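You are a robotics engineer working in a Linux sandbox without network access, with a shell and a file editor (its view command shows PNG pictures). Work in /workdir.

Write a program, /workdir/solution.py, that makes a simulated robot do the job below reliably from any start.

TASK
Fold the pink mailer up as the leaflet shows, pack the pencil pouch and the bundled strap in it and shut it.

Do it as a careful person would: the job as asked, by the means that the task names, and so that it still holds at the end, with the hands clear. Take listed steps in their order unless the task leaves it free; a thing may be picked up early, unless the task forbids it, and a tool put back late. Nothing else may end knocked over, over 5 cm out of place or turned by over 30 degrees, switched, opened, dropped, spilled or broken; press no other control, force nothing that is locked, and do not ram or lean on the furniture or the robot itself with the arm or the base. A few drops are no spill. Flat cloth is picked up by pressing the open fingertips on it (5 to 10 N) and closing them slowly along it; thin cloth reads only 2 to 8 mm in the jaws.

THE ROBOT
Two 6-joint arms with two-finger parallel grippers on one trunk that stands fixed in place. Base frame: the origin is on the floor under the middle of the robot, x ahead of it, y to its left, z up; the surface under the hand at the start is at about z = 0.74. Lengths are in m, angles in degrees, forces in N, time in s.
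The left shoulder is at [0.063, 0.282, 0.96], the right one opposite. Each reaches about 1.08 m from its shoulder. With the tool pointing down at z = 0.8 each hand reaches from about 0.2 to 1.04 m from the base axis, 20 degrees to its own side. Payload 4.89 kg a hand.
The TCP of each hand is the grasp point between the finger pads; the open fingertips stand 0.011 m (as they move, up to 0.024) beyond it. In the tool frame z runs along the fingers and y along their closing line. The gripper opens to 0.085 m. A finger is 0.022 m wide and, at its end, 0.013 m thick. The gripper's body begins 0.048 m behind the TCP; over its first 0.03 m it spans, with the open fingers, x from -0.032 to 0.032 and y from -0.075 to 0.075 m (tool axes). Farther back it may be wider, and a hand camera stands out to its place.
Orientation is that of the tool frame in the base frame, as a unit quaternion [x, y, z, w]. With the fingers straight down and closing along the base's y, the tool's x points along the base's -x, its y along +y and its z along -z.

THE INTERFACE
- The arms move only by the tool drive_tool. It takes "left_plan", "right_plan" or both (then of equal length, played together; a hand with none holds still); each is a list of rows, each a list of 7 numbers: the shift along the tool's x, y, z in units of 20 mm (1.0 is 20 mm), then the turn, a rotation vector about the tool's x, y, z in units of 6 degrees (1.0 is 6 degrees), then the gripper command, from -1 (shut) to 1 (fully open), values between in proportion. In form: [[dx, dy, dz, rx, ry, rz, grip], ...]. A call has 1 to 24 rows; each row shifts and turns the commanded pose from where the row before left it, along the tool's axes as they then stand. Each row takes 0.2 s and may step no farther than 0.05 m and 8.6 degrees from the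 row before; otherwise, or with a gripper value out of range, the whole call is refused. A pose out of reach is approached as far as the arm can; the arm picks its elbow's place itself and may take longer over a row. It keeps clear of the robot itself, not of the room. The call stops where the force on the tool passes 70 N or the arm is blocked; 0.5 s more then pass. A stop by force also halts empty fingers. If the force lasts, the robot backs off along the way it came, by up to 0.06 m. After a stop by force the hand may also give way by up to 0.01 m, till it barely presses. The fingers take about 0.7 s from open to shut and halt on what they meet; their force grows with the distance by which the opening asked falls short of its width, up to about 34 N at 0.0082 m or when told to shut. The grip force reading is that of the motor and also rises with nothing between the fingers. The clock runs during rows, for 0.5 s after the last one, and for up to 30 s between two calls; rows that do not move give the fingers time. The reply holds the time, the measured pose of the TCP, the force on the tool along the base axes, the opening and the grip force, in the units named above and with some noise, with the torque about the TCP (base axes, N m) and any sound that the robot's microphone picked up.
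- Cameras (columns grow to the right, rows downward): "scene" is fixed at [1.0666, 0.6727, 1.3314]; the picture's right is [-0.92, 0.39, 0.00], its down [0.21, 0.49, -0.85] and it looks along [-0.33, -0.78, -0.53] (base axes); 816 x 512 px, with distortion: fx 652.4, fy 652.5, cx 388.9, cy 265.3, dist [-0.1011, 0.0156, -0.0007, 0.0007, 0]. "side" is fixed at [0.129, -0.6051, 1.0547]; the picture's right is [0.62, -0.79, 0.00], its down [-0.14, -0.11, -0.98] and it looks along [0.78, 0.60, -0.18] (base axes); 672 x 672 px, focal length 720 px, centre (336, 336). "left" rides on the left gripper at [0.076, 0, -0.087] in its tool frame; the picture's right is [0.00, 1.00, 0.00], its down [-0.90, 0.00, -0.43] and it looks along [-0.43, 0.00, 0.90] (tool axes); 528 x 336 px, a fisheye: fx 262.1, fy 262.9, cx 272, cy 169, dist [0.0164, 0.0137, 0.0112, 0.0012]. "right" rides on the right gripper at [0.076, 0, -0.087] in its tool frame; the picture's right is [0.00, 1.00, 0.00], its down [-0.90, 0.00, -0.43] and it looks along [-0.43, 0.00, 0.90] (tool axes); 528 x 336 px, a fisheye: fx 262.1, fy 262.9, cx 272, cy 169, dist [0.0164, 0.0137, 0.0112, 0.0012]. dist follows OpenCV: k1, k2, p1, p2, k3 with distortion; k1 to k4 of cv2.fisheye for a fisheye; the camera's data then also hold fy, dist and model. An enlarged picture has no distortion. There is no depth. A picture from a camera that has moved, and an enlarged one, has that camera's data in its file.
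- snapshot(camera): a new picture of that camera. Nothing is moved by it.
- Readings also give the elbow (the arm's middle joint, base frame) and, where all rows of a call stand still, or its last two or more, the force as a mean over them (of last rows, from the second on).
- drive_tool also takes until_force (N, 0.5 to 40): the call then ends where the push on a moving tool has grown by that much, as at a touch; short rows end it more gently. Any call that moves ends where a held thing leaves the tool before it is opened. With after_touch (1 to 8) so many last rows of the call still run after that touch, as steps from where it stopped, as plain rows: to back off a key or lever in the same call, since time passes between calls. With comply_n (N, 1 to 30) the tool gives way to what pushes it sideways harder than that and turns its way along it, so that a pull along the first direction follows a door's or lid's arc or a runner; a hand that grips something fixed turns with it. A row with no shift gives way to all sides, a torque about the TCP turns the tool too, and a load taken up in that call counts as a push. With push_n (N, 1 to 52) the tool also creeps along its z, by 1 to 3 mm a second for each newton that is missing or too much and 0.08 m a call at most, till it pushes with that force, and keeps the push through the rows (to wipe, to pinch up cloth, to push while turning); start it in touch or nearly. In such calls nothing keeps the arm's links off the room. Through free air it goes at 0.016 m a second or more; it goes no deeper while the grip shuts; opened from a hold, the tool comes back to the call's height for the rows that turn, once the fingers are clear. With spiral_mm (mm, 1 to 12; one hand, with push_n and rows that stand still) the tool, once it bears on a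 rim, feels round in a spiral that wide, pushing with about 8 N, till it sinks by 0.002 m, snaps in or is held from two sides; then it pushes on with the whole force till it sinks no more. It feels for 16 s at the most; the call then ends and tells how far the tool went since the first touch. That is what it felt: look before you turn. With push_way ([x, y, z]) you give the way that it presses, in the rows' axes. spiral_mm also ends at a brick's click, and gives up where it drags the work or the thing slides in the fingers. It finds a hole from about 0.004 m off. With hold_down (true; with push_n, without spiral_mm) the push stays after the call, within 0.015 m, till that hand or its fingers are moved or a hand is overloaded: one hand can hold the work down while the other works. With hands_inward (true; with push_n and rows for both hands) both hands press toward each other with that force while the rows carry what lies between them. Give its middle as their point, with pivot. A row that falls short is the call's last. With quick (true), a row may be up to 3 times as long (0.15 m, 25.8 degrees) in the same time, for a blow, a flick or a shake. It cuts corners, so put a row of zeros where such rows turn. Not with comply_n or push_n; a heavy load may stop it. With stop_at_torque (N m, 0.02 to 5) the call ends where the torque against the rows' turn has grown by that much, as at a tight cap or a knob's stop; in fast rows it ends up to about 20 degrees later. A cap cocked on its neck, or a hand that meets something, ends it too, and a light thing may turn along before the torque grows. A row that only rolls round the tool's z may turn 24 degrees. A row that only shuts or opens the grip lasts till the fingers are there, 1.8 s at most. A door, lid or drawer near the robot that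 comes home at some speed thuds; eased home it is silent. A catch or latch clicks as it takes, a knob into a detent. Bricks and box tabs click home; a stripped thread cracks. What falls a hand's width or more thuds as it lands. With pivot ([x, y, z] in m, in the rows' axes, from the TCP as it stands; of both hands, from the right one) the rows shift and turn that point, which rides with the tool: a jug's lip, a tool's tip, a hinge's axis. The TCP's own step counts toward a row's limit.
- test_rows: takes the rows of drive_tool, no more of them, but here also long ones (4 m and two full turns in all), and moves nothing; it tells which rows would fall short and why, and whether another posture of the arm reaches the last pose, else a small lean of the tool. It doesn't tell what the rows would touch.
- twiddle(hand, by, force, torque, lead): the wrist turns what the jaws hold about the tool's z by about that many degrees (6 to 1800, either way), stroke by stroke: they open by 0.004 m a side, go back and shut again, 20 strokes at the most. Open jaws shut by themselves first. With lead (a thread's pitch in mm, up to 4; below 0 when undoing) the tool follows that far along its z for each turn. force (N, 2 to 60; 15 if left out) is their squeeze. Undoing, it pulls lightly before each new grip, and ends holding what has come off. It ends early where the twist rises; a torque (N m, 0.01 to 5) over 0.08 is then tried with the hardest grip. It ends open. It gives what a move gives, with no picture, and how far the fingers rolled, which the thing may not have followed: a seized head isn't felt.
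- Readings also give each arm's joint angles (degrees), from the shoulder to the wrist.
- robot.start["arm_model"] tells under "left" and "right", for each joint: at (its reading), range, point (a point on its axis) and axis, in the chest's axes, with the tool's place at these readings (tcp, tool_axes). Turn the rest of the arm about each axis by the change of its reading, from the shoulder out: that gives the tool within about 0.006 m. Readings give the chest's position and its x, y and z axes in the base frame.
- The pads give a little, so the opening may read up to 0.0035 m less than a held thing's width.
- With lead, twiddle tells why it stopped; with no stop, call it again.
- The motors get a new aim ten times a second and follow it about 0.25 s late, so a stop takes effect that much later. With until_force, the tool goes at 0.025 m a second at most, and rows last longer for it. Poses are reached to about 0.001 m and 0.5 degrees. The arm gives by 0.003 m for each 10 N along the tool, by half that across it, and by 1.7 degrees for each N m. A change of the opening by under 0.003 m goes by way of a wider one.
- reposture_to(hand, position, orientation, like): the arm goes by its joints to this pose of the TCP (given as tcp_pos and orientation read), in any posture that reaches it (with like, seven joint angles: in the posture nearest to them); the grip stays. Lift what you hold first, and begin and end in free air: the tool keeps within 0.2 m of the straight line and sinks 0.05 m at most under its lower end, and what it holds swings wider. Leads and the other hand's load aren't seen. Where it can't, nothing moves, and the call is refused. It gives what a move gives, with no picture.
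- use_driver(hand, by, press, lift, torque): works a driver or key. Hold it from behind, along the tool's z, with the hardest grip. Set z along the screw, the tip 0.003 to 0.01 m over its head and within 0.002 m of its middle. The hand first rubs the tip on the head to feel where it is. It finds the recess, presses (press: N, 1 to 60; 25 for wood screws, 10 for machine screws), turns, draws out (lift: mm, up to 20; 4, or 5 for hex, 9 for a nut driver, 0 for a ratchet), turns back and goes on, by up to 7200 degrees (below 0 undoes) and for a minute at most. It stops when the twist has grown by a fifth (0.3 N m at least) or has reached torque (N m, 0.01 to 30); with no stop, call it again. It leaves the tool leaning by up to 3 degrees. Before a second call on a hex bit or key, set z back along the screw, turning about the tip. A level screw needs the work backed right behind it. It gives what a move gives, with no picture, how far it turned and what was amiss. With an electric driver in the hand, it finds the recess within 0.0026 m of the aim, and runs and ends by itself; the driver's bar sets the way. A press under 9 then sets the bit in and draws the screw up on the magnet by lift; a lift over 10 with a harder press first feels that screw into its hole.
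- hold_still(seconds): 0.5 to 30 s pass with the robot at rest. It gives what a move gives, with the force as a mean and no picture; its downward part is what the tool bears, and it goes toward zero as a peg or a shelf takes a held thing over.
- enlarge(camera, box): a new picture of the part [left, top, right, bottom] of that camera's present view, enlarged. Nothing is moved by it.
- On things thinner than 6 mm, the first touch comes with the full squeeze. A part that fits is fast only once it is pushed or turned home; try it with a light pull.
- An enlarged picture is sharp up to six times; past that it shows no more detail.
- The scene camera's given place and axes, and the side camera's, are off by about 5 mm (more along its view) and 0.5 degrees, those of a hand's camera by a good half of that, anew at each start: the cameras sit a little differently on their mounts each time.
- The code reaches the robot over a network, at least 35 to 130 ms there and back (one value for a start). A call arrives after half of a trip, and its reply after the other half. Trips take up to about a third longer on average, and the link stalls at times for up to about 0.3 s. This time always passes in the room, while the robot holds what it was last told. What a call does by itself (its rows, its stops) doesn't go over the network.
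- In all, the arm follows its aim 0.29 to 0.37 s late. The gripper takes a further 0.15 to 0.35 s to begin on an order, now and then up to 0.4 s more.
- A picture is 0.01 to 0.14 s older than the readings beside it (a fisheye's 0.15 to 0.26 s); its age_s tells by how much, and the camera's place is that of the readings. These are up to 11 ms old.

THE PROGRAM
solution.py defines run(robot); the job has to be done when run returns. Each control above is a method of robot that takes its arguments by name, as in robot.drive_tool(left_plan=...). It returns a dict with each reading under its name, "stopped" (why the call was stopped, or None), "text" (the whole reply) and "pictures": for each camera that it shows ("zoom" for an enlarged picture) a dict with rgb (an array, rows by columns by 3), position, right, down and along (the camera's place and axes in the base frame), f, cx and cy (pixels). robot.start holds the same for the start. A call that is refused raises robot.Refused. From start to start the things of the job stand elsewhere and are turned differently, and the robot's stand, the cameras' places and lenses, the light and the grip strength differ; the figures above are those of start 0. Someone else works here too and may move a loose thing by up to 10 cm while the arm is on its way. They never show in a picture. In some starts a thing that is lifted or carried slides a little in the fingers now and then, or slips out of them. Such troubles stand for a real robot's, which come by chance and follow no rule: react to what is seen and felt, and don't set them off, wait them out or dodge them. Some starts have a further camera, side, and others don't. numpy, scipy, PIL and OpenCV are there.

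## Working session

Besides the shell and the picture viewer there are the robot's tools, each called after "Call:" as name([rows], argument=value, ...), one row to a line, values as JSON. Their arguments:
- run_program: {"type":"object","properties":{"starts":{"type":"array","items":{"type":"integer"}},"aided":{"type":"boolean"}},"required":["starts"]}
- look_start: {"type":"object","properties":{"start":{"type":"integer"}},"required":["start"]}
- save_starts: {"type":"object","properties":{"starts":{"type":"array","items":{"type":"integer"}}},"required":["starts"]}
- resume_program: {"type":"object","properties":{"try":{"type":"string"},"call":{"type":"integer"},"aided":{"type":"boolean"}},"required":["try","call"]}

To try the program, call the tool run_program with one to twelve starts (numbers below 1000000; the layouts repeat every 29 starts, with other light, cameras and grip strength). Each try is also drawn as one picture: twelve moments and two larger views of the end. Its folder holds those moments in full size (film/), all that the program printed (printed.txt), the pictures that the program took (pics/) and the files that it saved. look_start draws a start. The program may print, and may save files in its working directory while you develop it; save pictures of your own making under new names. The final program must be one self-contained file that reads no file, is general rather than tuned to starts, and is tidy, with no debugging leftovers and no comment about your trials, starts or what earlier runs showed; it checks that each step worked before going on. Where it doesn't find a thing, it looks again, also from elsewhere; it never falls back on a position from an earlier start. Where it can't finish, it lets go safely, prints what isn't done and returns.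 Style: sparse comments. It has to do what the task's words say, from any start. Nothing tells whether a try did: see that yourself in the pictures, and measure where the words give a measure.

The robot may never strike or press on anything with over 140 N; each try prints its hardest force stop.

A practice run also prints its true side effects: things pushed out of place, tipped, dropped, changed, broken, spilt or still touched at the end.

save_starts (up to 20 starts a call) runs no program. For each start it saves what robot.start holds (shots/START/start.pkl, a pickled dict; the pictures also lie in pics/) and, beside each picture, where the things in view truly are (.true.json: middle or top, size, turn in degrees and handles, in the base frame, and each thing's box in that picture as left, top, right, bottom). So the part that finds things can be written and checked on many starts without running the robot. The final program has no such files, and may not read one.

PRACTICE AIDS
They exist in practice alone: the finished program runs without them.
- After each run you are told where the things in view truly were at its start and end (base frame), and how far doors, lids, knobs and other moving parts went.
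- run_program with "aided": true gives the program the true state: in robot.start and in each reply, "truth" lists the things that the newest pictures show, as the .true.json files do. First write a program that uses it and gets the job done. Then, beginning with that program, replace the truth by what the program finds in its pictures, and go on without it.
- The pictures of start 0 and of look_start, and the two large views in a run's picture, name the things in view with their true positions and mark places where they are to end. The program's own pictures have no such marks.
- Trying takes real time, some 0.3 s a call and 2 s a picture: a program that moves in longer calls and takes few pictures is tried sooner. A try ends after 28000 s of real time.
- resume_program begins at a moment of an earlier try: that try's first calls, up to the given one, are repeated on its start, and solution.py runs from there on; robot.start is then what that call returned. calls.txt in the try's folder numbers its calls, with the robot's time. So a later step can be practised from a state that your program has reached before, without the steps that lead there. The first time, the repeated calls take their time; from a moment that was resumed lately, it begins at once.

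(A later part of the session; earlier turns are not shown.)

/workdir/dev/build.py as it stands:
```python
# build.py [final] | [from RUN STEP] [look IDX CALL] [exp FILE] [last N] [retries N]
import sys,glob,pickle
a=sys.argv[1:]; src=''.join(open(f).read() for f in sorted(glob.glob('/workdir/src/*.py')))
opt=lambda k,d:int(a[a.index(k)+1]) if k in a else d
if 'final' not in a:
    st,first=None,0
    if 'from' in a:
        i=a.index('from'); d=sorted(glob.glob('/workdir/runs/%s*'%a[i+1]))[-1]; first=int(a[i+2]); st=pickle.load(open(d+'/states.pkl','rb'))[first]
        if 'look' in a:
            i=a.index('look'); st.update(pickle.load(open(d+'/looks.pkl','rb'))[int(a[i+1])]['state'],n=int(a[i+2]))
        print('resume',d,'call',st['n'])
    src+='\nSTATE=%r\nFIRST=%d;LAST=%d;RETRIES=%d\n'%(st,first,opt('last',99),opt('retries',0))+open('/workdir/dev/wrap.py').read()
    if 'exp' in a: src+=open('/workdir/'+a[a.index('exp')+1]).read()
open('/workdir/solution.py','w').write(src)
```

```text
truly, parts that move: pink mailer right inner wall turns from 90 (shut) to 0 (open) degrees: 0 at the start, 0 to 109.5 on the way, 87.7 at the end; pink mailer right wall top turns from 90 (shut) to 0 (open) degrees: 0 at the start, 0 to 94 on the way, 91.7 at the end; pink mailer right outer wall turns from 90 (shut) to 0 (open) degrees: -0 at the start, -0 to 90.4 on the way, 89.5 at the end; pink mailer right front ear turns from 90 (shut) to 0 (open) degrees: -0 at the start, -1 to 151.1 on the way, 89.4 at the end; pink mailer right back ear turns from 90 (shut) to 0 (open) degrees: 0 at the start, -27.4 to 148.9 on the way, 89.5 at the end; pink mailer left inner wall turns from 90 (shut) to 0 (open) degrees: 0 at the start, 0 to 108.7 on the way, 87.7 at the end; pink mailer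 left front ear turns from 90 (shut) to 0 (open) degrees: -0 at the start, -1 to 153.8 on the way, 89.4 at the end; pink mailer right lid wing turns from 90 (shut) to 0 (open) degrees: 0 at the start, -0.5 to 165 on the way, 89 at the end
The mailer is folded, packed and shut.

start 724748: the program ran to its end; ended at 639 s after 321 calls; force stops 0; side effects: none; picture: runs/088_start724748/film.png
truly, at the start (base frame, m): pink mailer middle [0.725, 0.025, 0.741], turned -90.0 degrees; pencil pouch middle [0.868, 0.305, 0.749], turned -35.0 degrees; pink mailer inside top [0.729, 0.025, 0.743], turned -90.0 degrees; bundled strap middle [0.895, -0.174, 0.748], turned -8.0 degrees; pink mailer left inner wall middle [0.724, 0.211, 0.741], turned to 0.0 degrees (shut 90.0, open 0.0); pink mailer left wall top middle [0.724, 0.178, 0.741], turned to 0.0 degrees (shut 90.0, open 0.0); pink mailer left front ear middle [0.642, 0.136, 0.741], turned to -0.0 degrees (shut 90.0, open 0.0); pink mailer left outer wall middle [0.724, 0.146, 0.741], turned to -0.0 degrees (shut 90.0, open 0.0); pink mailer right front ear middle [0.644, -0.087, 0.741], turned to -0.0 degrees (shut 90.0, open 0.0); pivot pin middle [0.715, -0.27, 0.763], turned -90.0 degrees; pink mailer right inner wall middle [0.726, -0.161, 0.741], turned to 0.0 degrees (shut 90.0, open 0.0); pink mailer right wall top middle [0.726, -0.128, 0.741], turned to 0.0 degrees (shut 90.0, open 0.0); pink mailer right outer wall middle [0.726, -0.095, 0.741], turned to -0.0 degrees (shut 90.0, open 0.0); pink mailer left back ear middle [0.807, 0.137, 0.741], turned to 0.0 degrees (shut 90.0, open 0.0); ball grip middle [0.715, -0.355, 0.758], turned -90.0 degrees; pink mailer front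 wall middle [0.642, 0.025, 0.741], turned to 0.0 degrees (shut 90.0, open 0.0)
truly, at the end (base frame, m): pink mailer middle [0.662, 0.093, 0.741], turned -92.0 degrees; pencil pouch middle [0.654, 0.096, 0.752], turned -92.0 degrees; pink mailer inside top [0.666, 0.093, 0.743], turned -92.0 degrees; bundled strap middle [0.655, 0.095, 0.769], turned 88.0 degrees; pink mailer left wall top middle [0.665, 0.181, 0.8], turned to 92.5 degrees (shut 90.0, open 0.0); pink mailer right wall top middle [0.659, 0.006, 0.8], turned to 91.2 degrees (shut 90.0, open 0.0); pink mailer left outer wall middle [0.665, 0.184, 0.771], turned to 89.5 degrees (shut 90.0, open 0.0); pink mailer left front ear middle [0.633, 0.182, 0.771], turned to 89.4 degrees (shut 90.0, open 0.0); pink mailer right outer wall middle [0.658, 0.002, 0.771], turned to 89.5 degrees (shut 90.0, open 0.0); pink mailer right front ear middle [0.626, 0.007, 0.771], turned to 89.4 degrees (shut 90.0, open 0.0); pink mailer left lid wing middle [0.665, 0.173, 0.777], turned to 89.0 degrees (shut 90.0, open 0.0); pink mailer right lid wing middle [0.66, 0.014, 0.777], turned to 89.0 degrees (shut 90.0, open 0.0); pink mailer left inner wall middle [0.665, 0.177, 0.771], turned to 86.8 degrees (shut 90.0, open 0.0); pink mailer right inner wall middle [0.659, 0.01, 0.771], turned to 88.1 degrees (shut 90.0, open 0.0); pink mailer right back ear middle [0.688, 0.005, 0.769], turned to 89.5 degrees (shut 90.0, open 0.0); pink mailer left back ear middle [0.694, 0.18, 0.769], turned to 89.5 degrees (shut 90.0, open 0.0)
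truly, parts that move: pink mailer left inner wall turns from 90 (shut) to 0 (open) degrees: 0 at the start, 0 to 102.7 on the way, 86.8 at the end; pink mailer left wall top turns from 90 (shut) to 0 (open) degrees: 0 at the start, 0 to 94.2 on the way, 92.5 at the end; pink mailer left front ear turns from 90 (shut) to 0 (open) degrees: -0 at the start, -1.1 to 152.2 on the way, 89.4 at the end; pink mailer left outer wall turns from 90 (shut) to 0 (open) degrees: -0 at the start, -0 to 90.4 on the way, 89.5 at the end; pink mailer right front ear turns from 90 (shut) to 0 (open) degrees: -0 at the start, -1.1 to 159 on the way, 89.4 at the end; pink mailer right inner wall turns from 90 (shut) to 0 (open) degrees: 0 at the start, 0 to 108.7 on the way, 88.1 at the end; pink mailer right wall top turns from 90 (shut) to 0 (open) degrees: 0 at the start, 0 to 93.8 on the way, 91.2 at the end; pink mailer right outer wall turns from 90 (shut) to 0 (open) degrees: -0 at the start, -0.1 to 90.4 on the way, 89.5 at the end
The mailer is folded, packed and shut.

start 504908: the program ran to its end; ended at 676 s after 332 calls; force stops 0; side effects: none; picture: runs/088_start504908/film.png
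truly, at the start (base frame, m): pink mailer middle [0.735, 0.08, 0.741], turned -109.0 degrees; pencil pouch middle [0.958, 0.253, 0.749], turned -120.0 degrees; pink mailer inside top [0.739, 0.078, 0.743], turned -109.0 degrees; bundled strap middle [0.785, -0.168, 0.748], turned 23.0 degrees; pivot pin middle [0.715, -0.32, 0.763], turned -90.0 degrees; return spring middle [0.785, -0.32, 0.755], turned -90.0 degrees; ball grip middle [0.715, -0.405, 0.758], turned -90.0 degrees; press ram middle [0.865, -0.32, 0.791], turned -90.0 degrees; pink mailer left front ear middle [0.692, 0.211, 0.741], turned to -0.0 degrees (shut 90.0, open 0.0); pink mailer right inner wall middle [0.675, -0.096, 0.741], turned to 0.0 degrees (shut 90.0, open 0.0); pink mailer left inner wall middle [0.794, 0.256, 0.741], turned to 0.0 degrees (shut 90.0, open 0.0); upper die middle [0.785, -0.405, 0.752], turned -90.0 degrees; pink mailer right wall top middle [0.686, -0.066, 0.741], turned to 0.0 degrees (shut 90.0, open 0.0); pink mailer left wall top middle [0.784, 0.225, 0.741], turned to 0.0 degrees (shut 90.0, open 0.0); pink mailer left outer wall middle [0.773, 0.194, 0.741], turned to -0.0 degrees (shut 90.0, open 0.0); lower die middle [0.865, -0.378, 0.762], turned -90.0 degrees
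truly, at the end (base frame, m): pink mailer middle [0.656, 0.075, 0.741], turned -87.0 degrees; pencil pouch middle [0.647, 0.077, 0.752], turned 94.0 degrees; pink mailer inside top [0.66, 0.075, 0.743], turned -87.0 degrees; bundled strap middle [0.647, 0.074, 0.769], turned 94.0 degrees; pink mailer left wall top middle [0.651, 0.162, 0.8], turned to 92.8 degrees (shut 90.0, open 0.0); pink mailer right wall top middle [0.661, -0.013, 0.8], turned to 92.3 degrees (shut 90.0, open 0.0); pink mailer left outer wall middle [0.651, 0.166, 0.771], turned to 89.5 degrees (shut 90.0, open 0.0); pink mailer left front ear middle [0.619, 0.161, 0.771], turned to 89.4 degrees (shut 90.0, open 0.0); pink mailer right outer wall middle [0.661, -0.016, 0.771], turned to 89.5 degrees (shut 90.0, open 0.0); pink mailer right front ear middle [0.629, -0.014, 0.771], turned to 89.4 degrees (shut 90.0, open 0.0); pink mailer left lid wing middle [0.652, 0.155, 0.777], turned to 89.0 degrees (shut 90.0, open 0.0); pink mailer left inner wall middle [0.651, 0.159, 0.771], turned to 86.5 degrees (shut 90.0, open 0.0); pink mailer right lid wing middle [0.661, -0.005, 0.777], turned to 89.0 degrees (shut 90.0, open 0.0); pink mailer right inner wall middle [0.661, -0.009, 0.771], turned to 87.0 degrees (shut 90.0, open 0.0); pink mailer left back ear middle [0.681, 0.164, 0.769], turned to 89.5 degrees (shut 90.0, open 0.0); pink mailer right back ear middle [0.691, -0.011, 0.769], turned to 89.5 degrees (shut 90.0, open 0.0)
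truly, parts that move: pink mailer left front ear turns from 90 (shut) to 0 (open) degrees: -0 at the start, -1.2 to 159.6 on the way, 89.4 at the end; pink mailer right inner wall turns from 90 (shut) to 0 (open) degrees: 0 at the start, 0 to 102.6 on the way, 87 at the end; pink mailer left inner wall turns from 90 (shut) to 0 (open) degrees: 0 at the start, 0 to 99.4 on the way, 86.5 at the end; pink mailer right wall top turns from 90 (shut) to 0 (open) degrees: 0 at the start, 0 to 94.3 on the way, 92.3 at the end; pink mailer left wall top turns from 90 (shut) to 0 (open) degrees: 0 at the start, 0 to 94.4 on the way, 92.8 at the end; pink mailer left outer wall turns from 90 (shut) to 0 (open) degrees: -0 at the start, -0.1 to 90.4 on the way, 89.5 at the end; pink mailer front wall turns from 90 (shut) to 0 (open) degrees: 0 at the start, 0 to 97.4 on the way, 86 at the end; pink mailer left back ear turns from 90 (shut) to 0 (open) degrees: 0 at the start, -27.4 to 153.7 on the way, 89.5 at the end
The mailer is folded, packed and shut.

start 337289: the program ran to its end; ended at 662 s after 324 calls; force stops 0; side effects: none; picture: runs/088_start337289/film.png
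truly, at the start (base frame, m): pink mailer middle [0.693, -0.033, 0.741], turned -78.0 degrees; pencil pouch middle [0.911, 0.207, 0.749], turned 95.0 degrees; pink mailer inside top [0.697, -0.032, 0.743], turned -78.0 degrees; bundled strap middle [0.86, -0.244, 0.748], turned -111.0 degrees; pink mailer left inner wall middle [0.653, 0.148, 0.741], turned to 0.0 degrees (shut 90.0, open 0.0); pink mailer left wall top middle [0.66, 0.116, 0.741], turned to 0.0 degrees (shut 90.0, open 0.0); pink mailer left outer wall middle [0.667, 0.084, 0.741], turned to -0.0 degrees (shut 90.0, open 0.0); pink mailer left front ear middle [0.589, 0.058, 0.741], turned to -0.0 degrees (shut 90.0, open 0.0); pink mailer left back ear middle [0.749, 0.093, 0.741], turned to 0.0 degrees (shut 90.0, open 0.0); pink mailer left lid wing middle [0.833, 0.101, 0.741], turned to 0.0 degrees (shut 90.0, open 0.0); pink mailer front wall middle [0.611, -0.051, 0.741], turned to 0.0 degrees (shut 90.0, open 0.0); pink mailer back wall middle [0.774, -0.015, 0.741], turned to -0.0 degrees (shut 90.0, open 0.0); pink mailer lid middle [0.854, 0.002, 0.741], turned to -0.0 degrees (shut 90.0, open 0.0); ball grip middle [0.715, -0.455, 0.758], turned -90.0 degrees; pink mailer tuck flap middle [0.931, 0.019, 0.741], turned to -0.0 degrees (shut 90.0, open 0.0); pink mailer right front ear middle [0.636, -0.159, 0.741], turned to -0.0 degrees (shut 90.0, open 0.0)
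truly, at the end (base frame, m): pink mailer middle [0.665, -0.007, 0.741], turned -93.0 degrees; pencil pouch middle [0.657, -0.005, 0.752], turned 88.0 degrees; pink mailer inside top [0.669, -0.007, 0.743], turned -93.0 degrees; bundled strap middle [0.657, -0.006, 0.769], turned -93.0 degrees; pink mailer left wall top middle [0.67, 0.081, 0.8], turned to 91.8 degrees (shut 90.0, open 0.0); pink mailer right wall top middle [0.66, -0.094, 0.8], turned to 91.9 degrees (shut 90.0, open 0.0); pink mailer left outer wall middle [0.67, 0.084, 0.771], turned to 89.5 degrees (shut 90.0, open 0.0); pink mailer left front ear middle [0.637, 0.083, 0.771], turned to 89.4 degrees (shut 90.0, open 0.0); pink mailer right outer wall middle [0.66, -0.098, 0.771], turned to 89.5 degrees (shut 90.0, open 0.0); pink mailer right front ear middle [0.628, -0.092, 0.771], turned to 89.4 degrees (shut 90.0, open 0.0); pink mailer left lid wing middle [0.67, 0.073, 0.777], turned to 89.0 degrees (shut 90.0, open 0.0); pink mailer left inner wall middle [0.669, 0.077, 0.771], turned to 87.5 degrees (shut 90.0, open 0.0); pink mailer right lid wing middle [0.661, -0.086, 0.777], turned to 90.2 degrees (shut 90.0, open 0.0); pink mailer right inner wall middle [0.66, -0.09, 0.771], turned to 87.4 degrees (shut 90.0, open 0.0); pink mailer left back ear middle [0.699, 0.079, 0.769], turned to 89.5 degrees (shut 90.0, open 0.0); pink mailer right back ear middle [0.689, -0.096, 0.769], turned to 89.5 degrees (shut 90.0, open 0.0)
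truly, parts that move: pink mailer left inner wall turns from 90 (shut) to 0 (open) degrees: 0 at the start, 0 to 102.8 on the way, 87.5 at the end; pink mailer left wall top turns from 90 (shut) to 0 (open) degrees: 0 at the start, 0 to 93.9 on the way, 91.8 at the end; pink mailer left outer wall turns from 90 (shut) to 0 (open) degrees: -0 at the start, -0 to 90.4 on the way, 89.5 at the end; pink mailer left front ear turns from 90 (shut) to 0 (open) degrees: -0 at the start, -1.3 to 155.3 on the way, 89.4 at the end; pink mailer left back ear turns from 90 (shut) to 0 (open) degrees: 0 at the start, -29.6 to 149.3 on the way, 89.5 at the end; pink mailer left lid wing turns from 90 (shut) to 0 (open) degrees: 0 at the start, -1.1 to 164.5 on the way, 89 at the end; pink mailer front wall turns from 90 (shut) to 0 (open) degrees: 0 at the start, 0 to 97 on the way, 86 at the end; pink mailer back wall turns from 90 (shut) to 0 (open) degrees: -0 at the start, -0 to 152.2 on the way, 91.3 at the end
The mailer is folded, packed and shut.

start 565194: the program ran to its end; ended at 666 s after 325 calls; force stops 0; side effects: none; picture: runs/088_start565194/film.png
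truly, at the start (base frame, m): pink mailer middle [0.7, -0.094, 0.741], turned -110.0 degrees; pencil pouch middle [0.934, 0.052, 0.749], turned -22.0 degrees; pink mailer inside top [0.704, -0.095, 0.743], turned -110.0 degrees; bundled strap middle [0.832, -0.37, 0.748], turned 101.0 degrees; pink mailer left inner wall middle [0.765, 0.08, 0.741], turned to 0.0 degrees (shut 90.0, open 0.0); pink mailer left front ear middle [0.662, 0.039, 0.741], turned to -0.0 degrees (shut 90.0, open 0.0); pink mailer left wall top middle [0.754, 0.05, 0.741], turned to 0.0 degrees (shut 90.0, open 0.0); pink mailer right inner wall middle [0.636, -0.268, 0.741], turned to 0.0 degrees (shut 90.0, open 0.0); pink mailer right wall top middle [0.647, -0.237, 0.741], turned to 0.0 degrees (shut 90.0, open 0.0); pink mailer left outer wall middle [0.742, 0.019, 0.741], turned to -0.0 degrees (shut 90.0, open 0.0); pink mailer right outer wall middle [0.658, -0.207, 0.741], turned to -0.0 degrees (shut 90.0, open 0.0); pink mailer right front ear middle [0.585, -0.169, 0.741], turned to -0.0 degrees (shut 90.0, open 0.0); pink mailer right back ear middle [0.739, -0.227, 0.741], turned to 0.0 degrees (shut 90.0, open 0.0); pink mailer left back ear middle [0.816, -0.018, 0.741], turned to 0.0 degrees (shut 90.0, open 0.0); pivot pin middle [0.715, -0.47, 0.763], turned -90.0 degrees; pink mailer front wall middle [0.622, -0.065, 0.741], turned to 0.0 degrees (shut 90.0, open 0.0)
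truly, at the end (base frame, m): pink mailer middle [0.663, -0.105, 0.741], turned -87.0 degrees; pencil pouch middle [0.655, -0.101, 0.752], turned -87.0 degrees; pink mailer inside top [0.667, -0.105, 0.743], turned -87.0 degrees; bundled strap middle [0.655, -0.107, 0.769], turned -87.0 degrees; pink mailer left wall top middle [0.658, -0.018, 0.8], turned to 91.0 degrees (shut 90.0, open 0.0); pink mailer right wall top middle [0.668, -0.193, 0.8], turned to 92.8 degrees (shut 90.0, open 0.0); pink mailer left outer wall middle [0.658, -0.014, 0.771], turned to 89.5 degrees (shut 90.0, open 0.0); pink mailer left front ear middle [0.626, -0.02, 0.771], turned to 89.4 degrees (shut 90.0, open 0.0); pink mailer right outer wall middle [0.669, -0.196, 0.771], turned to 89.5 degrees (shut 90.0, open 0.0); pink mailer right front ear middle [0.636, -0.195, 0.771], turned to 89.4 degrees (shut 90.0, open 0.0); pink mailer left lid wing middle [0.66, -0.026, 0.777], turned to 90.1 degrees (shut 90.0, open 0.0); pink mailer left inner wall middle [0.659, -0.022, 0.771], turned to 88.3 degrees (shut 90.0, open 0.0); pink mailer right lid wing middle [0.669, -0.185, 0.777], turned to 89.0 degrees (shut 90.0, open 0.0); pink mailer right inner wall middle [0.668, -0.189, 0.771], turned to 86.5 degrees (shut 90.0, open 0.0); pivot pin middle [0.715, -0.47, 0.763], turned -90.0 degrees; pink mailer left back ear middle [0.688, -0.016, 0.769], turned to 89.5 degrees (shut 90.0, open 0.0)
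truly, parts that move: pink mailer left inner wall turns from 90 (shut) to 0 (open) degrees: 0 at the start, 0 to 109.6 on the way, 88.3 at the end; pink mailer left front ear turns from 90 (shut) to 0 (open) degrees: -0 at the start, -1.1 to 152.3 on the way, 89.4 at the end; pink mailer left wall top turns from 90 (shut) to 0 (open) degrees: 0 at the start, 0 to 93.8 on the way, 91 at the end; pink mailer right inner wall turns from 90 (shut) to 0 (open) degrees: 0 at the start, 0 to 102.1 on the way, 86.5 at the end; pink mailer right wall top turns from 90 (shut) to 0 (open) degrees: 0 at the start, 0 to 94.7 on the way, 92.8 at the end; pink mailer left outer wall turns from 90 (shut) to 0 (open) degrees: -0 at the start, -0.1 to 90.4 on the way, 89.5 at the end; pink mailer right outer wall turns from 90 (shut) to 0 (open) degrees: -0 at the start, -0 to 90.4 on the way, 89.5 at the end; pink mailer right front ear turns from 90 (shut) to 0 (open) degrees: -0 at the start, -1.1 to 151.4 on the way, 89.4 at the end
The mailer is folded, packed and shut.

start 813455: the program ran to its end; ended at 692 s after 337 calls; force stops 0; side effects: none; picture: runs/088_start813455/film.png
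truly, at the start (base frame, m): pink mailer middle [0.75, -0.11, 0.741], turned -87.0 degrees; pencil pouch middle [0.907, 0.161, 0.749], turned 5.0 degrees; pink mailer inside top [0.754, -0.109, 0.743], turned -87.0 degrees; bundled strap middle [0.868, -0.297, 0.748], turned 141.0 degrees; pivot pin middle [0.715, -0.42, 0.763], turned -90.0 degrees; pink mailer left inner wall middle [0.739, 0.076, 0.741], turned to 0.0 degrees (shut 90.0, open 0.0); pink mailer left front ear middle [0.661, -0.004, 0.741], turned to -0.0 degrees (shut 90.0, open 0.0); pink mailer left wall top middle [0.741, 0.043, 0.741], turned to 0.0 degrees (shut 90.0, open 0.0); ball grip middle [0.715, -0.505, 0.758], turned -90.0 degrees; pink mailer left outer wall middle [0.743, 0.011, 0.741], turned to -0.0 degrees (shut 90.0, open 0.0); pink mailer right front ear middle [0.674, -0.226, 0.741], turned to -0.0 degrees (shut 90.0, open 0.0); return spring middle [0.785, -0.42, 0.755], turned -90.0 degrees; pink mailer right inner wall middle [0.761, -0.295, 0.741], turned to 0.0 degrees (shut 90.0, open 0.0); pink mailer right wall top middle [0.759, -0.263, 0.741], turned to 0.0 degrees (shut 90.0, open 0.0); press ram middle [0.865, -0.42, 0.791], turned -90.0 degrees; pink mailer right outer wall middle [0.757, -0.23, 0.741], turned to -0.0 degrees (shut 90.0, open 0.0)
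truly, at the end (base frame, m): pink mailer middle [0.653, -0.032, 0.741], turned -88.0 degrees; pencil pouch middle [0.646, -0.03, 0.752], turned -89.0 degrees; pink mailer inside top [0.657, -0.032, 0.743], turned -88.0 degrees; bundled strap middle [0.646, -0.032, 0.769], turned -88.0 degrees; pink mailer left wall top middle [0.65, 0.055, 0.8], turned to 91.6 degrees (shut 90.0, open 0.0); pink mailer right wall top middle [0.656, -0.12, 0.8], turned to 90.9 degrees (shut 90.0, open 0.0); pink mailer left outer wall middle [0.65, 0.059, 0.771], turned to 89.5 degrees (shut 90.0, open 0.0); pink mailer right outer wall middle [0.656, -0.123, 0.771], turned to 89.5 degrees (shut 90.0, open 0.0); pink mailer right front ear middle [0.624, -0.121, 0.771], turned to 89.4 degrees (shut 90.0, open 0.0); pink mailer left front ear middle [0.618, 0.054, 0.771], turned to 89.4 degrees (shut 90.0, open 0.0); pink mailer right lid wing middle [0.657, -0.112, 0.777], turned to 89.5 degrees (shut 90.0, open 0.0); pink mailer left lid wing middle [0.651, 0.047, 0.777], turned to 90.4 degrees (shut 90.0, open 0.0); pink mailer right inner wall middle [0.656, -0.116, 0.771], turned to 88.4 degrees (shut 90.0, open 0.0); pink mailer left inner wall middle [0.65, 0.051, 0.771], turned to 87.7 degrees (shut 90.0, open 0.0); pink mailer left back ear middle [0.68, 0.056, 0.769], turned to 89.5 degrees (shut 90.0, open 0.0); pink mailer right back ear middle [0.686, -0.119, 0.769], turned to 89.5 degrees (shut 90.0, open 0.0)
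truly, parts that move: pink mailer left inner wall turns from 90 (shut) to 0 (open) degrees: 0 at the start, 0 to 109.4 on the way, 87.7 at the end; pink mailer left front ear turns from 90 (shut) to 0 (open) degrees: -0 at the start, -0.9 to 154.6 on the way, 89.4 at the end; pink mailer left wall top turns from 90 (shut) to 0 (open) degrees: 0 at the start, 0 to 93.8 on the way, 91.6 at the end; pink mailer left outer wall turns from 90 (shut) to 0 (open) degrees: -0 at the start, -0.1 to 90.4 on the way, 89.5 at the end; pink mailer right front ear turns from 90 (shut) to 0 (open) degrees: -0 at the start, -0.9 to 151.1 on the way, 89.4 at the end; pink mailer right inner wall turns from 90 (shut) to 0 (open) degrees: 0 at the start, 0 to 109.5 on the way, 88.4 at the end; pink mailer right wall top turns from 90 (shut) to 0 (open) degrees: 0 at the start, 0 to 94.1 on the way, 90.9 at the end; pink mailer right outer wall turns from 90 (shut) to 0 (open) degrees: -0 at the start, -0 to 90.4 on the way, 89.5 at the end
The mailer is folded, packed and shut.

start 565005: the program ran to its end; ended at 761 s after 373 calls; force stops 0; side effects: none; picture: runs/088_start565005/film.png
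truly, at the start (base frame, m): pink mailer middle [0.723, 0.075, 0.741], turned -110.0 degrees; pencil pouch middle [0.942, 0.201, 0.749], turned -19.0 degrees; pink mailer inside top [0.726, 0.073, 0.743], turned -110.0 degrees; bundled strap middle [0.825, -0.278, 0.748], turned -9.0 degrees; pink mailer left front ear middle [0.684, 0.207, 0.741], turned to -0.0 degrees (shut 90.0, open 0.0); pink mailer front wall middle [0.644, 0.104, 0.741], turned to 0.0 degrees (shut 90.0, open 0.0); pink mailer left outer wall middle [0.764, 0.188, 0.741], turned to -0.0 degrees (shut 90.0, open 0.0); pink mailer right front ear middle [0.607, -0.001, 0.741], turned to -0.0 degrees (shut 90.0, open 0.0); pink mailer left wall top middle [0.775, 0.219, 0.741], turned to 0.0 degrees (shut 90.0, open 0.0); pink mailer left inner wall middle [0.787, 0.249, 0.741], turned to 0.0 degrees (shut 90.0, open 0.0); pink mailer right inner wall middle [0.659, -0.099, 0.741], turned to 0.0 degrees (shut 90.0, open 0.0); pivot pin middle [0.715, -0.37, 0.763], turned -90.0 degrees; pink mailer right wall top middle [0.67, -0.069, 0.741], turned to 0.0 degrees (shut 90.0, open 0.0); pink mailer right outer wall middle [0.681, -0.038, 0.741], turned to -0.0 degrees (shut 90.0, open 0.0); pink mailer left back ear middle [0.838, 0.151, 0.741], turned to 0.0 degrees (shut 90.0, open 0.0); pink mailer back wall middle [0.801, 0.046, 0.741], turned to -0.0 degrees (shut 90.0, open 0.0)
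truly, at the end (base frame, m): pink mailer middle [0.665, 0.014, 0.741], turned -90.0 degrees; pencil pouch middle [0.657, 0.017, 0.752], turned -90.0 degrees; pink mailer inside top [0.669, 0.014, 0.743], turned -90.0 degrees; bundled strap middle [0.659, 0.013, 0.769], turned 90.0 degrees; pink mailer left wall top middle [0.665, 0.102, 0.8], turned to 91.3 degrees (shut 90.0, open 0.0); pink mailer right wall top middle [0.665, -0.074, 0.8], turned to 90.9 degrees (shut 90.0, open 0.0); pink mailer left outer wall middle [0.665, 0.105, 0.771], turned to 89.5 degrees (shut 90.0, open 0.0); pink mailer left front ear middle [0.633, 0.102, 0.771], turned to 89.4 degrees (shut 90.0, open 0.0); pink mailer right outer wall middle [0.665, -0.077, 0.771], turned to 89.5 degrees (shut 90.0, open 0.0); pink mailer right front ear middle [0.633, -0.074, 0.771], turned to 89.4 degrees (shut 90.0, open 0.0); pink mailer left lid wing middle [0.665, 0.094, 0.777], turned to 89.0 degrees (shut 90.0, open 0.0); pink mailer left inner wall middle [0.665, 0.098, 0.771], turned to 88.0 degrees (shut 90.0, open 0.0); pink mailer right lid wing middle [0.666, -0.066, 0.777], turned to 89.6 degrees (shut 90.0, open 0.0); pink mailer right inner wall middle [0.665, -0.07, 0.771], turned to 88.4 degrees (shut 90.0, open 0.0); pink mailer left back ear middle [0.694, 0.102, 0.769], turned to 89.5 degrees (shut 90.0, open 0.0); pink mailer right back ear middle [0.695, -0.073, 0.769], turned to 89.5 degrees (shut 90.0, open 0.0)
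truly, parts that move: pink mailer left front ear turns from 90 (shut) to 0 (open) degrees: -0 at the start, -1.4 to 149.8 on the way, 89.4 at the end; pink mailer front wall turns from 90 (shut) to 0 (open) degrees: 0 at the start, 0 to 96.5 on the way, 86.3 at the end; pink mailer left outer wall turns from 90 (shut) to 0 (open) degrees: -0 at the start, -0.1 to 90.4 on the way, 89.5 at the end; pink mailer right front ear turns from 90 (shut) to 0 (open) degrees: -0 at the start, -1.4 to 149.3 on the way, 89.4 at the end; pink mailer left wall top turns from 90 (shut) to 0 (open) degrees: 0 at the start, 0 to 93.4 on the way, 91.3 at the end; pink mailer left inner wall turns from 90 (shut) to 0 (open) degrees: 0 at the start, 0 to 105.8 on the way, 88 at the end; pink mailer right inner wall turns from 90 (shut) to 0 (open) degrees: 0 at the start, 0 to 105.6 on the way, 88.4 at the end; pink mailer right wall top turns from 90 (shut) to 0 (open) degrees: 0 at the start, 0 to 94.3 on the way, 90.9 at the end
Trying again, as a finger has met the pencil pouch.
The mailer is folded, packed and shut.
```

View /workdir/runs/088_start200180/film.png

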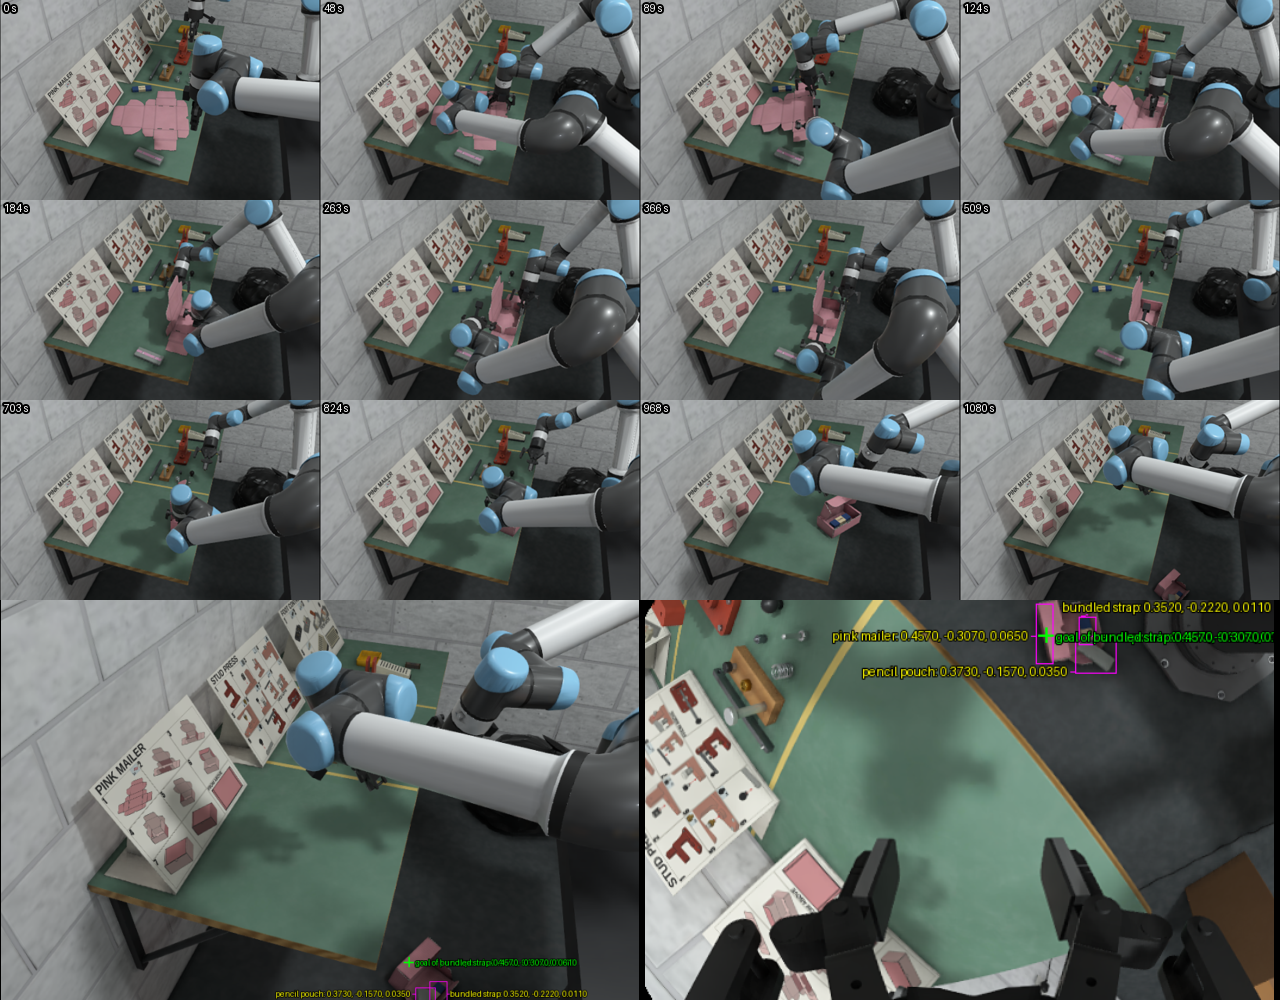

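```bash
cd /workdir
ls runs/088_start200180 runs/088_start200180/pics | grep -v json | tr '\n' ' '; sed -n 225,232p runs/088_start200180/calls.txt | cut -c1-250; cat runs/088_start200180/printed.txt
```

```text
runs/088_start200180: calls.txt film film.png pics printed.txt solution.py  runs/088_start200180/pics: 000_left.png 000_right.png 000_scene.png 000_side.png 004_left.png 005_right.png 009_left.png 010_right.png 018_right.png 026_left.png 027_right.png 036_left.png 037_right.png 047_left.png 060_left.png 072_left.png 073_right.png 083_left.png 084_right.png 096_left.png 097_right.png 105_right.png 118_right.png 124_left.png 125_right.png 133_left.png 146_left.png 154_left.png 173_right.png 179_right.png 202_left.png 203_right.png 210_left.png 217_left.png 242_left.png 243_right.png 249_left.png 267_left.png 268_right.png 273_right.png 279_left.png 280_right.png 284_left.png 285_right.png 293_left.png 301_left.png 310_left.png 315_left.png 316_right.png 322_right.png 330_right.png 338_right.png 344_left.png 345_right.png 352_left.png 365_left.png 366_right.png 383_left.png 384_right.png 407_left.png 408_right.png 419_right.png 437_left.png 438_right.png 461_left.png 462_right.png 484_left.png 485_right.png 507_left.png 508_right.png 530_left.png 531_right.png 225 459.2 s drive_tool
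226 460.3 s drive_tool
227 462.0 s drive_tool
228 463.1 s hold_still
229 463.2 s snapshot
230 463.3 s snapshot
231 470.2 s drive_tool
232 471.5 s drive_tool
Trying again, as the left hand does not hold what it should.
Trying again, as the right hand did not get to its place.
Trying again, as a flap catches on a wall.
Trying again, as a flap catches on a wall.
Trying again, as a flap catches on a wall.
Trying again, as a flap catches on a wall.
Trying again, as a flap catches on a wall.
Stopped, as a flap catches on a wall. Not done: shutting the lid.
```

```bash
cd /workdir; cat > dev/pm.py <<'E'
# pm.py RUNDIR COLS W name.. -> tmp/m.png
import sys
from PIL import Image,ImageDraw
d,c,W=sys.argv[1],int(sys.argv[2]),int(sys.argv[3]); N=sys.argv[4:]; H=W*336//528
M=Image.new('RGB',(c*W,H*((len(N)+c-1)//c))); D=ImageDraw.Draw(M)
for i,n in enumerate(N):
    M.paste(Image.open(f'/workdir/runs/{d}/pics/{n}.png').resize((W,H),Image.LANCZOS),(i%c*W,i//c*H)); D.text((i%c*W+3,i//c*H+3),n,fill=(255,255,0))
M.save('/workdir/tmp/m.png')
E
python dev/pm.py 088_start200180 4 400 330_right 338_right 344_left 345_right 352_left 365_left 366_right 383_left 384_right 407_left 408_right 419_right 437_left 438_right 461_left 462_right; awk '$1>=296 && $1<=420 {printf "%s:%s%s ", $1,$2,($4=="drive_tool"?"":substr($4,1,1))}' runs/088_start200180/calls.txt; ls runs/088_start200180/film; cat runs/088_start200180/pics/352_left.json | head -c 600
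```

```text
296:598.5s 297:600.5 298:606.0 299:607.4 300:608.4h 301:608.5s 302:608.6s 303:611.5 304:616.6 305:618.5 306:619.6 307:621.0 308:622.0h 309:622.1s 310:626.0 311:630.5 312:632.4 313:635.2 314:638.3 315:643.2 316:645.8 317:647.5 318:649.0 319:650.8 320:651.9h 321:652.0s 322:652.1s 323:658.5 324:661.9 325:663.6 326:664.8 327:665.9 328:667.3 329:669.6 330:673.1 331:678.0 332:680.5 333:681.6 334:683.1 335:684.6 336:689.3 337:690.4h 338:690.5s 339:690.6s 340:697.6 341:699.1 342:700.8 343:702.5 344:708.0 345:709.7 346:711.8 347:714.7 348:717.6 349:719.5 350:721.0 351:722.5 352:724.0 353:729.9 354:731.2 355:732.9 356:738.5 357:740.6 358:742.4 359:743.5h 360:743.6s 361:743.7s 362:750.4 363:751.9 364:753.6 365:755.3 366:757.2 367:761.4 368:766.9 369:770.1 370:771.8 371:772.9h 372:773.0s 373:779.6 374:781.3 375:783.2 376:786.1 377:789.0 378:790.9 379:793.3 380:795.5 381:797.0 382:802.9 383:804.2 384:805.9 385:812.4 386:814.5 387:816.0 388:817.1h 389:817.1s 390:817.2s 391:824.0 392:825.5 393:827.1 394:828.8 395:834.3 396:835.8 397:837.7 398:840.6 399:842.9 400:844.8 401:846.4 402:848.5 403:850.0 404:856.0 405:857.2 406:859.0 407:864.6 408:867.8 409:869.6 410:870.6h 411:870.7s 412:870.8s 413:877.6 414:879.1 415:880.6 416:882.3 417:887.9 418:889.4 419:892.2 420:895.1 00_0s.png
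01_48s.png
02_89s.png
03_124s.png
04_184s.png
05_263s.png
06_366s.png
07_509s.png
08_703s.png
09_824s.png
10_968s.png
11_1080s.png
{"position": [0.586, 0.1042, 1.0396], "right": [-0.9999, 0.0152, -0.0036], "down": [0.0153, 0.909, -0.4165], "along": [-0.0031, -0.4166, -0.9091], "f": 262.1, "cx": 272.0, "cy": 169.0, "fy": 262.9, "dist": [0.0164, 0.0137, 0.0112, 0.0012], "model": "fisheye", "age_s": 0.193}
```

View /workdir/tmp/m.png

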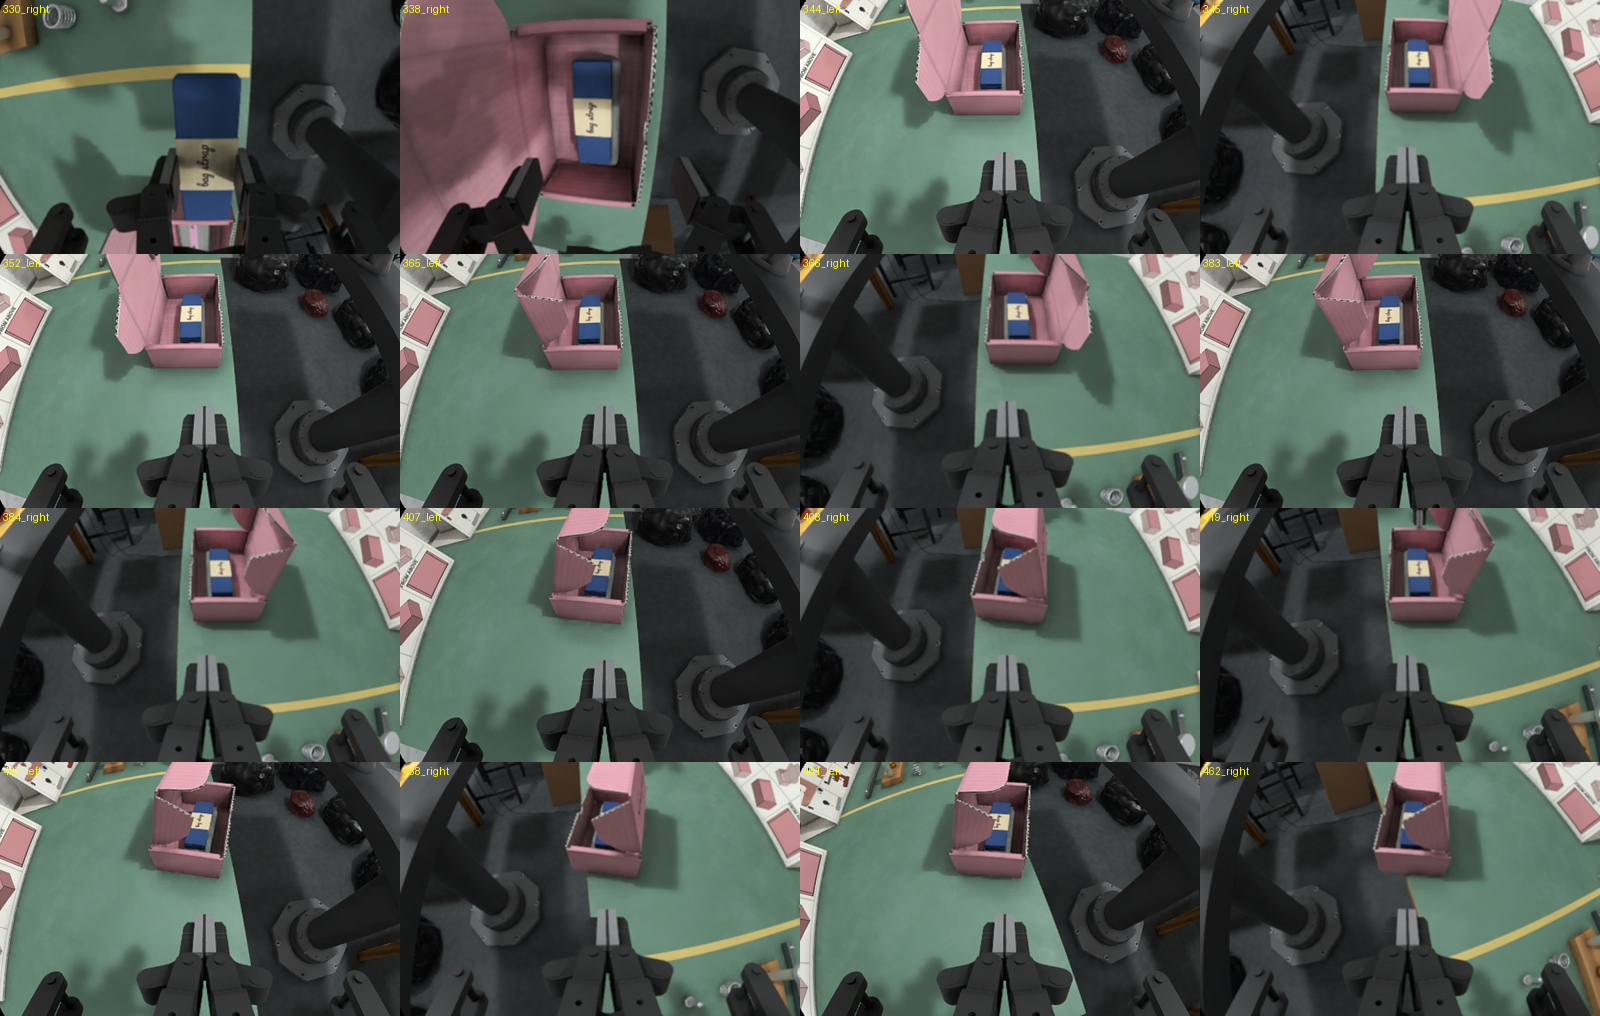

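```bash
cd /workdir; python dev/build.py retries 4; for r in runs/07[89]_* runs/08[01]_* runs/088_*; do n=${r##*start}; if grep -q "flap catches\|did not get" $r/printed.txt; then echo $r $((n%29)); cat $r/printed.txt; fi; done
```

```text
runs/079_start150 5
Trying again, as a flap catches on a wall.
The mailer is folded, packed and shut.
runs/088_start200180 22
Trying again, as the left hand does not hold what it should.
Trying again, as the right hand did not get to its place.
Trying again, as a flap catches on a wall.
Trying again, as a flap catches on a wall.
Trying again, as a flap catches on a wall.
Trying again, as a flap catches on a wall.
Trying again, as a flap catches on a wall.
Stopped, as a flap catches on a wall. Not done: shutting the lid.
```

Call:
run_program(starts=[200180,150], aided=true)

```text
start 200180: the program ran to its end; ended at 680 s after 323 calls; force stops 0; side effects: none; picture: runs/089_start200180/film.png
truly, at the start (base frame, m): pink mailer middle [0.719, -0.144, 0.741], turned -76.0 degrees; pencil pouch middle [0.722, 0.123, 0.749], turned -10.0 degrees; pink mailer inside top [0.723, -0.143, 0.743], turned -76.0 degrees; bundled strap middle [0.91, -0.325, 0.748], turned -155.0 degrees; press ram middle [0.815, -0.47, 0.791], turned -90.0 degrees; pivot pin middle [0.665, -0.47, 0.763], turned -90.0 degrees; return spring middle [0.735, -0.47, 0.755], turned -90.0 degrees; pink mailer left inner wall middle [0.673, 0.035, 0.741], turned to 0.0 degrees (shut 90.0, open 0.0); ball grip middle [0.665, -0.555, 0.758], turned -90.0 degrees; pink mailer left wall top middle [0.681, 0.004, 0.741], turned to 0.0 degrees (shut 90.0, open 0.0); pink mailer left front ear middle [0.612, -0.057, 0.741], turned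 to -0.0 degrees (shut 90.0, open 0.0); upper die middle [0.735, -0.555, 0.752], turned -90.0 degrees; lower die middle [0.815, -0.528, 0.762], turned -90.0 degrees; pink mailer left outer wall middle [0.689, -0.028, 0.741], turned to -0.0 degrees (shut 90.0, open 0.0); depth stop middle [0.815, -0.582, 0.771], turned -90.0 degrees; die block middle [0.815, -0.526, 0.751], turned -90.0 degrees
truly, at the end (base frame, m): pink mailer middle [0.606, -0.146, 0.741], turned -90.0 degrees; pencil pouch middle [0.598, -0.142, 0.752], turned -90.0 degrees; pink mailer inside top [0.61, -0.146, 0.743], turned -90.0 degrees; bundled strap middle [0.6, -0.149, 0.769], turned -89.0 degrees; pink mailer left wall top middle [0.606, -0.059, 0.8], turned to 90.7 degrees (shut 90.0, open 0.0); pink mailer right wall top middle [0.606, -0.234, 0.8], turned to 93.5 degrees (shut 90.0, open 0.0); pivot pin middle [0.665, -0.47, 0.763], turned -90.0 degrees; pink mailer left front ear middle [0.574, -0.059, 0.771], turned to 89.4 degrees (shut 90.0, open 0.0); pink mailer left outer wall middle [0.606, -0.055, 0.771], turned to 89.5 degrees (shut 90.0, open 0.0); pink mailer right outer wall middle [0.606, -0.237, 0.771], turned to 89.5 degrees (shut 90.0, open 0.0); pink mailer right front ear middle [0.574, -0.234, 0.771], turned to 89.4 degrees (shut 90.0, open 0.0); pink mailer left lid wing middle [0.607, -0.067, 0.777], turned to 89.9 degrees (shut 90.0, open 0.0); pink mailer left inner wall middle [0.606, -0.062, 0.771], turned to 88.6 degrees (shut 90.0, open 0.0); pink mailer right lid wing middle [0.607, -0.226, 0.777], turned to 89.0 degrees (shut 90.0, open 0.0); pink mailer right inner wall middle [0.606, -0.23, 0.771], turned to 85.8 degrees (shut 90.0, open 0.0); pink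 mailer left back ear middle [0.636, -0.059, 0.769], turned to 89.5 degrees (shut 90.0, open 0.0)
truly, parts that move: pink mailer left inner wall turns from 90 (shut) to 0 (open) degrees: 0 at the start, 0 to 107.9 on the way, 88.6 at the end; pink mailer left wall top turns from 90 (shut) to 0 (open) degrees: 0 at the start, 0 to 93.8 on the way, 90.7 at the end; pink mailer left front ear turns from 90 (shut) to 0 (open) degrees: -0 at the start, -1.3 to 151.4 on the way, 89.4 at the end; pink mailer left outer wall turns from 90 (shut) to 0 (open) degrees: -0 at the start, -0 to 90.4 on the way, 89.5 at the end; pink mailer right outer wall turns from 90 (shut) to 0 (open) degrees: -0 at the start, -0.1 to 90.4 on the way, 89.5 at the end; pink mailer right front ear turns from 90 (shut) to 0 (open) degrees: -0 at the start, -1.3 to 151.6 on the way, 89.4 at the end; pink mailer right wall top turns from 90 (shut) to 0 (open) degrees: 0 at the start, 0 to 94.2 on the way, 93.5 at the end; pink mailer right inner wall turns from 90 (shut) to 0 (open) degrees: 0 at the start, 0 to 102.9 on the way, 85.8 at the end
done box -0.1 0.2 y-0.4 t0 | lfe=89 lbe=90 lw=90 lo=90 lt=91 li=89 rfe=89 rw=89 ro=90 rt=94 ri=86 wing z [0.777, 0.777]

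start 150: the program ran to its end; ended at 676 s after 325 calls; force stops 0; side effects: none; picture: runs/089_start150/film.png
truly, at the start (base frame, m): pink mailer middle [0.75, -0.11, 0.741], turned -87.0 degrees; pencil pouch middle [0.907, 0.161, 0.749], turned 5.0 degrees; pink mailer inside top [0.754, -0.109, 0.743], turned -87.0 degrees; bundled strap middle [0.868, -0.297, 0.748], turned 141.0 degrees; pink mailer right front ear middle [0.674, -0.226, 0.741], turned to -0.0 degrees (shut 90.0, open 0.0); pivot pin middle [0.715, -0.42, 0.763], turned -90.0 degrees; pink mailer right inner wall middle [0.761, -0.295, 0.741], turned to 0.0 degrees (shut 90.0, open 0.0); pink mailer right wall top middle [0.759, -0.263, 0.741], turned to 0.0 degrees (shut 90.0, open 0.0); pink mailer right outer wall middle [0.757, -0.23, 0.741], turned to -0.0 degrees (shut 90.0, open 0.0); return spring middle [0.785, -0.42, 0.755], turned -90.0 degrees; ball grip middle [0.715, -0.505, 0.758], turned -90.0 degrees; pink mailer front wall middle [0.667, -0.115, 0.741], turned to 0.0 degrees (shut 90.0, open 0.0); press ram middle [0.865, -0.42, 0.791], turned -90.0 degrees; pink mailer left front ear middle [0.661, -0.004, 0.741], turned to -0.0 degrees (shut 90.0, open 0.0); pink mailer left inner wall middle [0.739, 0.076, 0.741], turned to 0.0 degrees (shut 90.0, open 0.0); pink mailer left wall top middle [0.741, 0.043, 0.741], turned to 0.0 degrees (shut 90.0, open 0.0)
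truly, at the end (base frame, m): pink mailer middle [0.662, -0.034, 0.741], turned -89.0 degrees; pencil pouch middle [0.656, -0.032, 0.752], turned -89.0 degrees; pink mailer inside top [0.666, -0.034, 0.743], turned -89.0 degrees; bundled strap middle [0.657, -0.034, 0.769], turned -89.0 degrees; pink mailer left wall top middle [0.66, 0.054, 0.8], turned to 93.5 degrees (shut 90.0, open 0.0); pink mailer right wall top middle [0.665, -0.122, 0.8], turned to 91.2 degrees (shut 90.0, open 0.0); pink mailer left outer wall middle [0.66, 0.057, 0.771], turned to 89.5 degrees (shut 90.0, open 0.0); pink mailer left front ear middle [0.628, 0.053, 0.771], turned to 89.4 degrees (shut 90.0, open 0.0); pink mailer right outer wall middle [0.665, -0.125, 0.771], turned to 89.5 degrees (shut 90.0, open 0.0); pink mailer right front ear middle [0.633, -0.123, 0.771], turned to 89.4 degrees (shut 90.0, open 0.0); pink mailer left lid wing middle [0.661, 0.046, 0.777], turned to 89.0 degrees (shut 90.0, open 0.0); pink mailer left inner wall middle [0.66, 0.05, 0.771], turned to 85.8 degrees (shut 90.0, open 0.0); pink mailer right lid wing middle [0.665, -0.114, 0.777], turned to 89.0 degrees (shut 90.0, open 0.0); pink mailer right inner wall middle [0.665, -0.118, 0.771], turned to 88.1 degrees (shut 90.0, open 0.0); pink mailer left back ear middle [0.69, 0.054, 0.769], turned to 89.5 degrees (shut 90.0, open 0.0); pink mailer right back ear middle [0.694, -0.121, 0.769], turned to 89.5 degrees (shut 90.0, open 0.0)
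truly, parts that move: pink mailer right front ear turns from 90 (shut) to 0 (open) degrees: -0 at the start, -1.2 to 151.2 on the way, 89.4 at the end; pink mailer right inner wall turns from 90 (shut) to 0 (open) degrees: 0 at the start, 0 to 109.7 on the way, 88.1 at the end; pink mailer right wall top turns from 90 (shut) to 0 (open) degrees: 0 at the start, 0 to 94.5 on the way, 91.2 at the end; pink mailer right outer wall turns from 90 (shut) to 0 (open) degrees: -0 at the start, -0 to 90.4 on the way, 89.5 at the end; pink mailer front wall turns from 90 (shut) to 0 (open) degrees: 0 at the start, 0 to 96.7 on the way, 86.3 at the end; pink mailer left front ear turns from 90 (shut) to 0 (open) degrees: -0 at the start, -1.2 to 150.3 on the way, 89.4 at the end; pink mailer left inner wall turns from 90 (shut) to 0 (open) degrees: 0 at the start, 0 to 108.9 on the way, 85.8 at the end; pink mailer left wall top turns from 90 (shut) to 0 (open) degrees: 0 at the start, 0 to 95 on the way, 93.5 at the end
done box -1.9 -0.7 y0.4 t0 | lfe=89 lbe=90 lw=89 lo=90 lt=94 li=86 rfe=89 rbe=90 rw=89 ro=90 rt=91 ri=88 wing z [0.777, 0.777]
```

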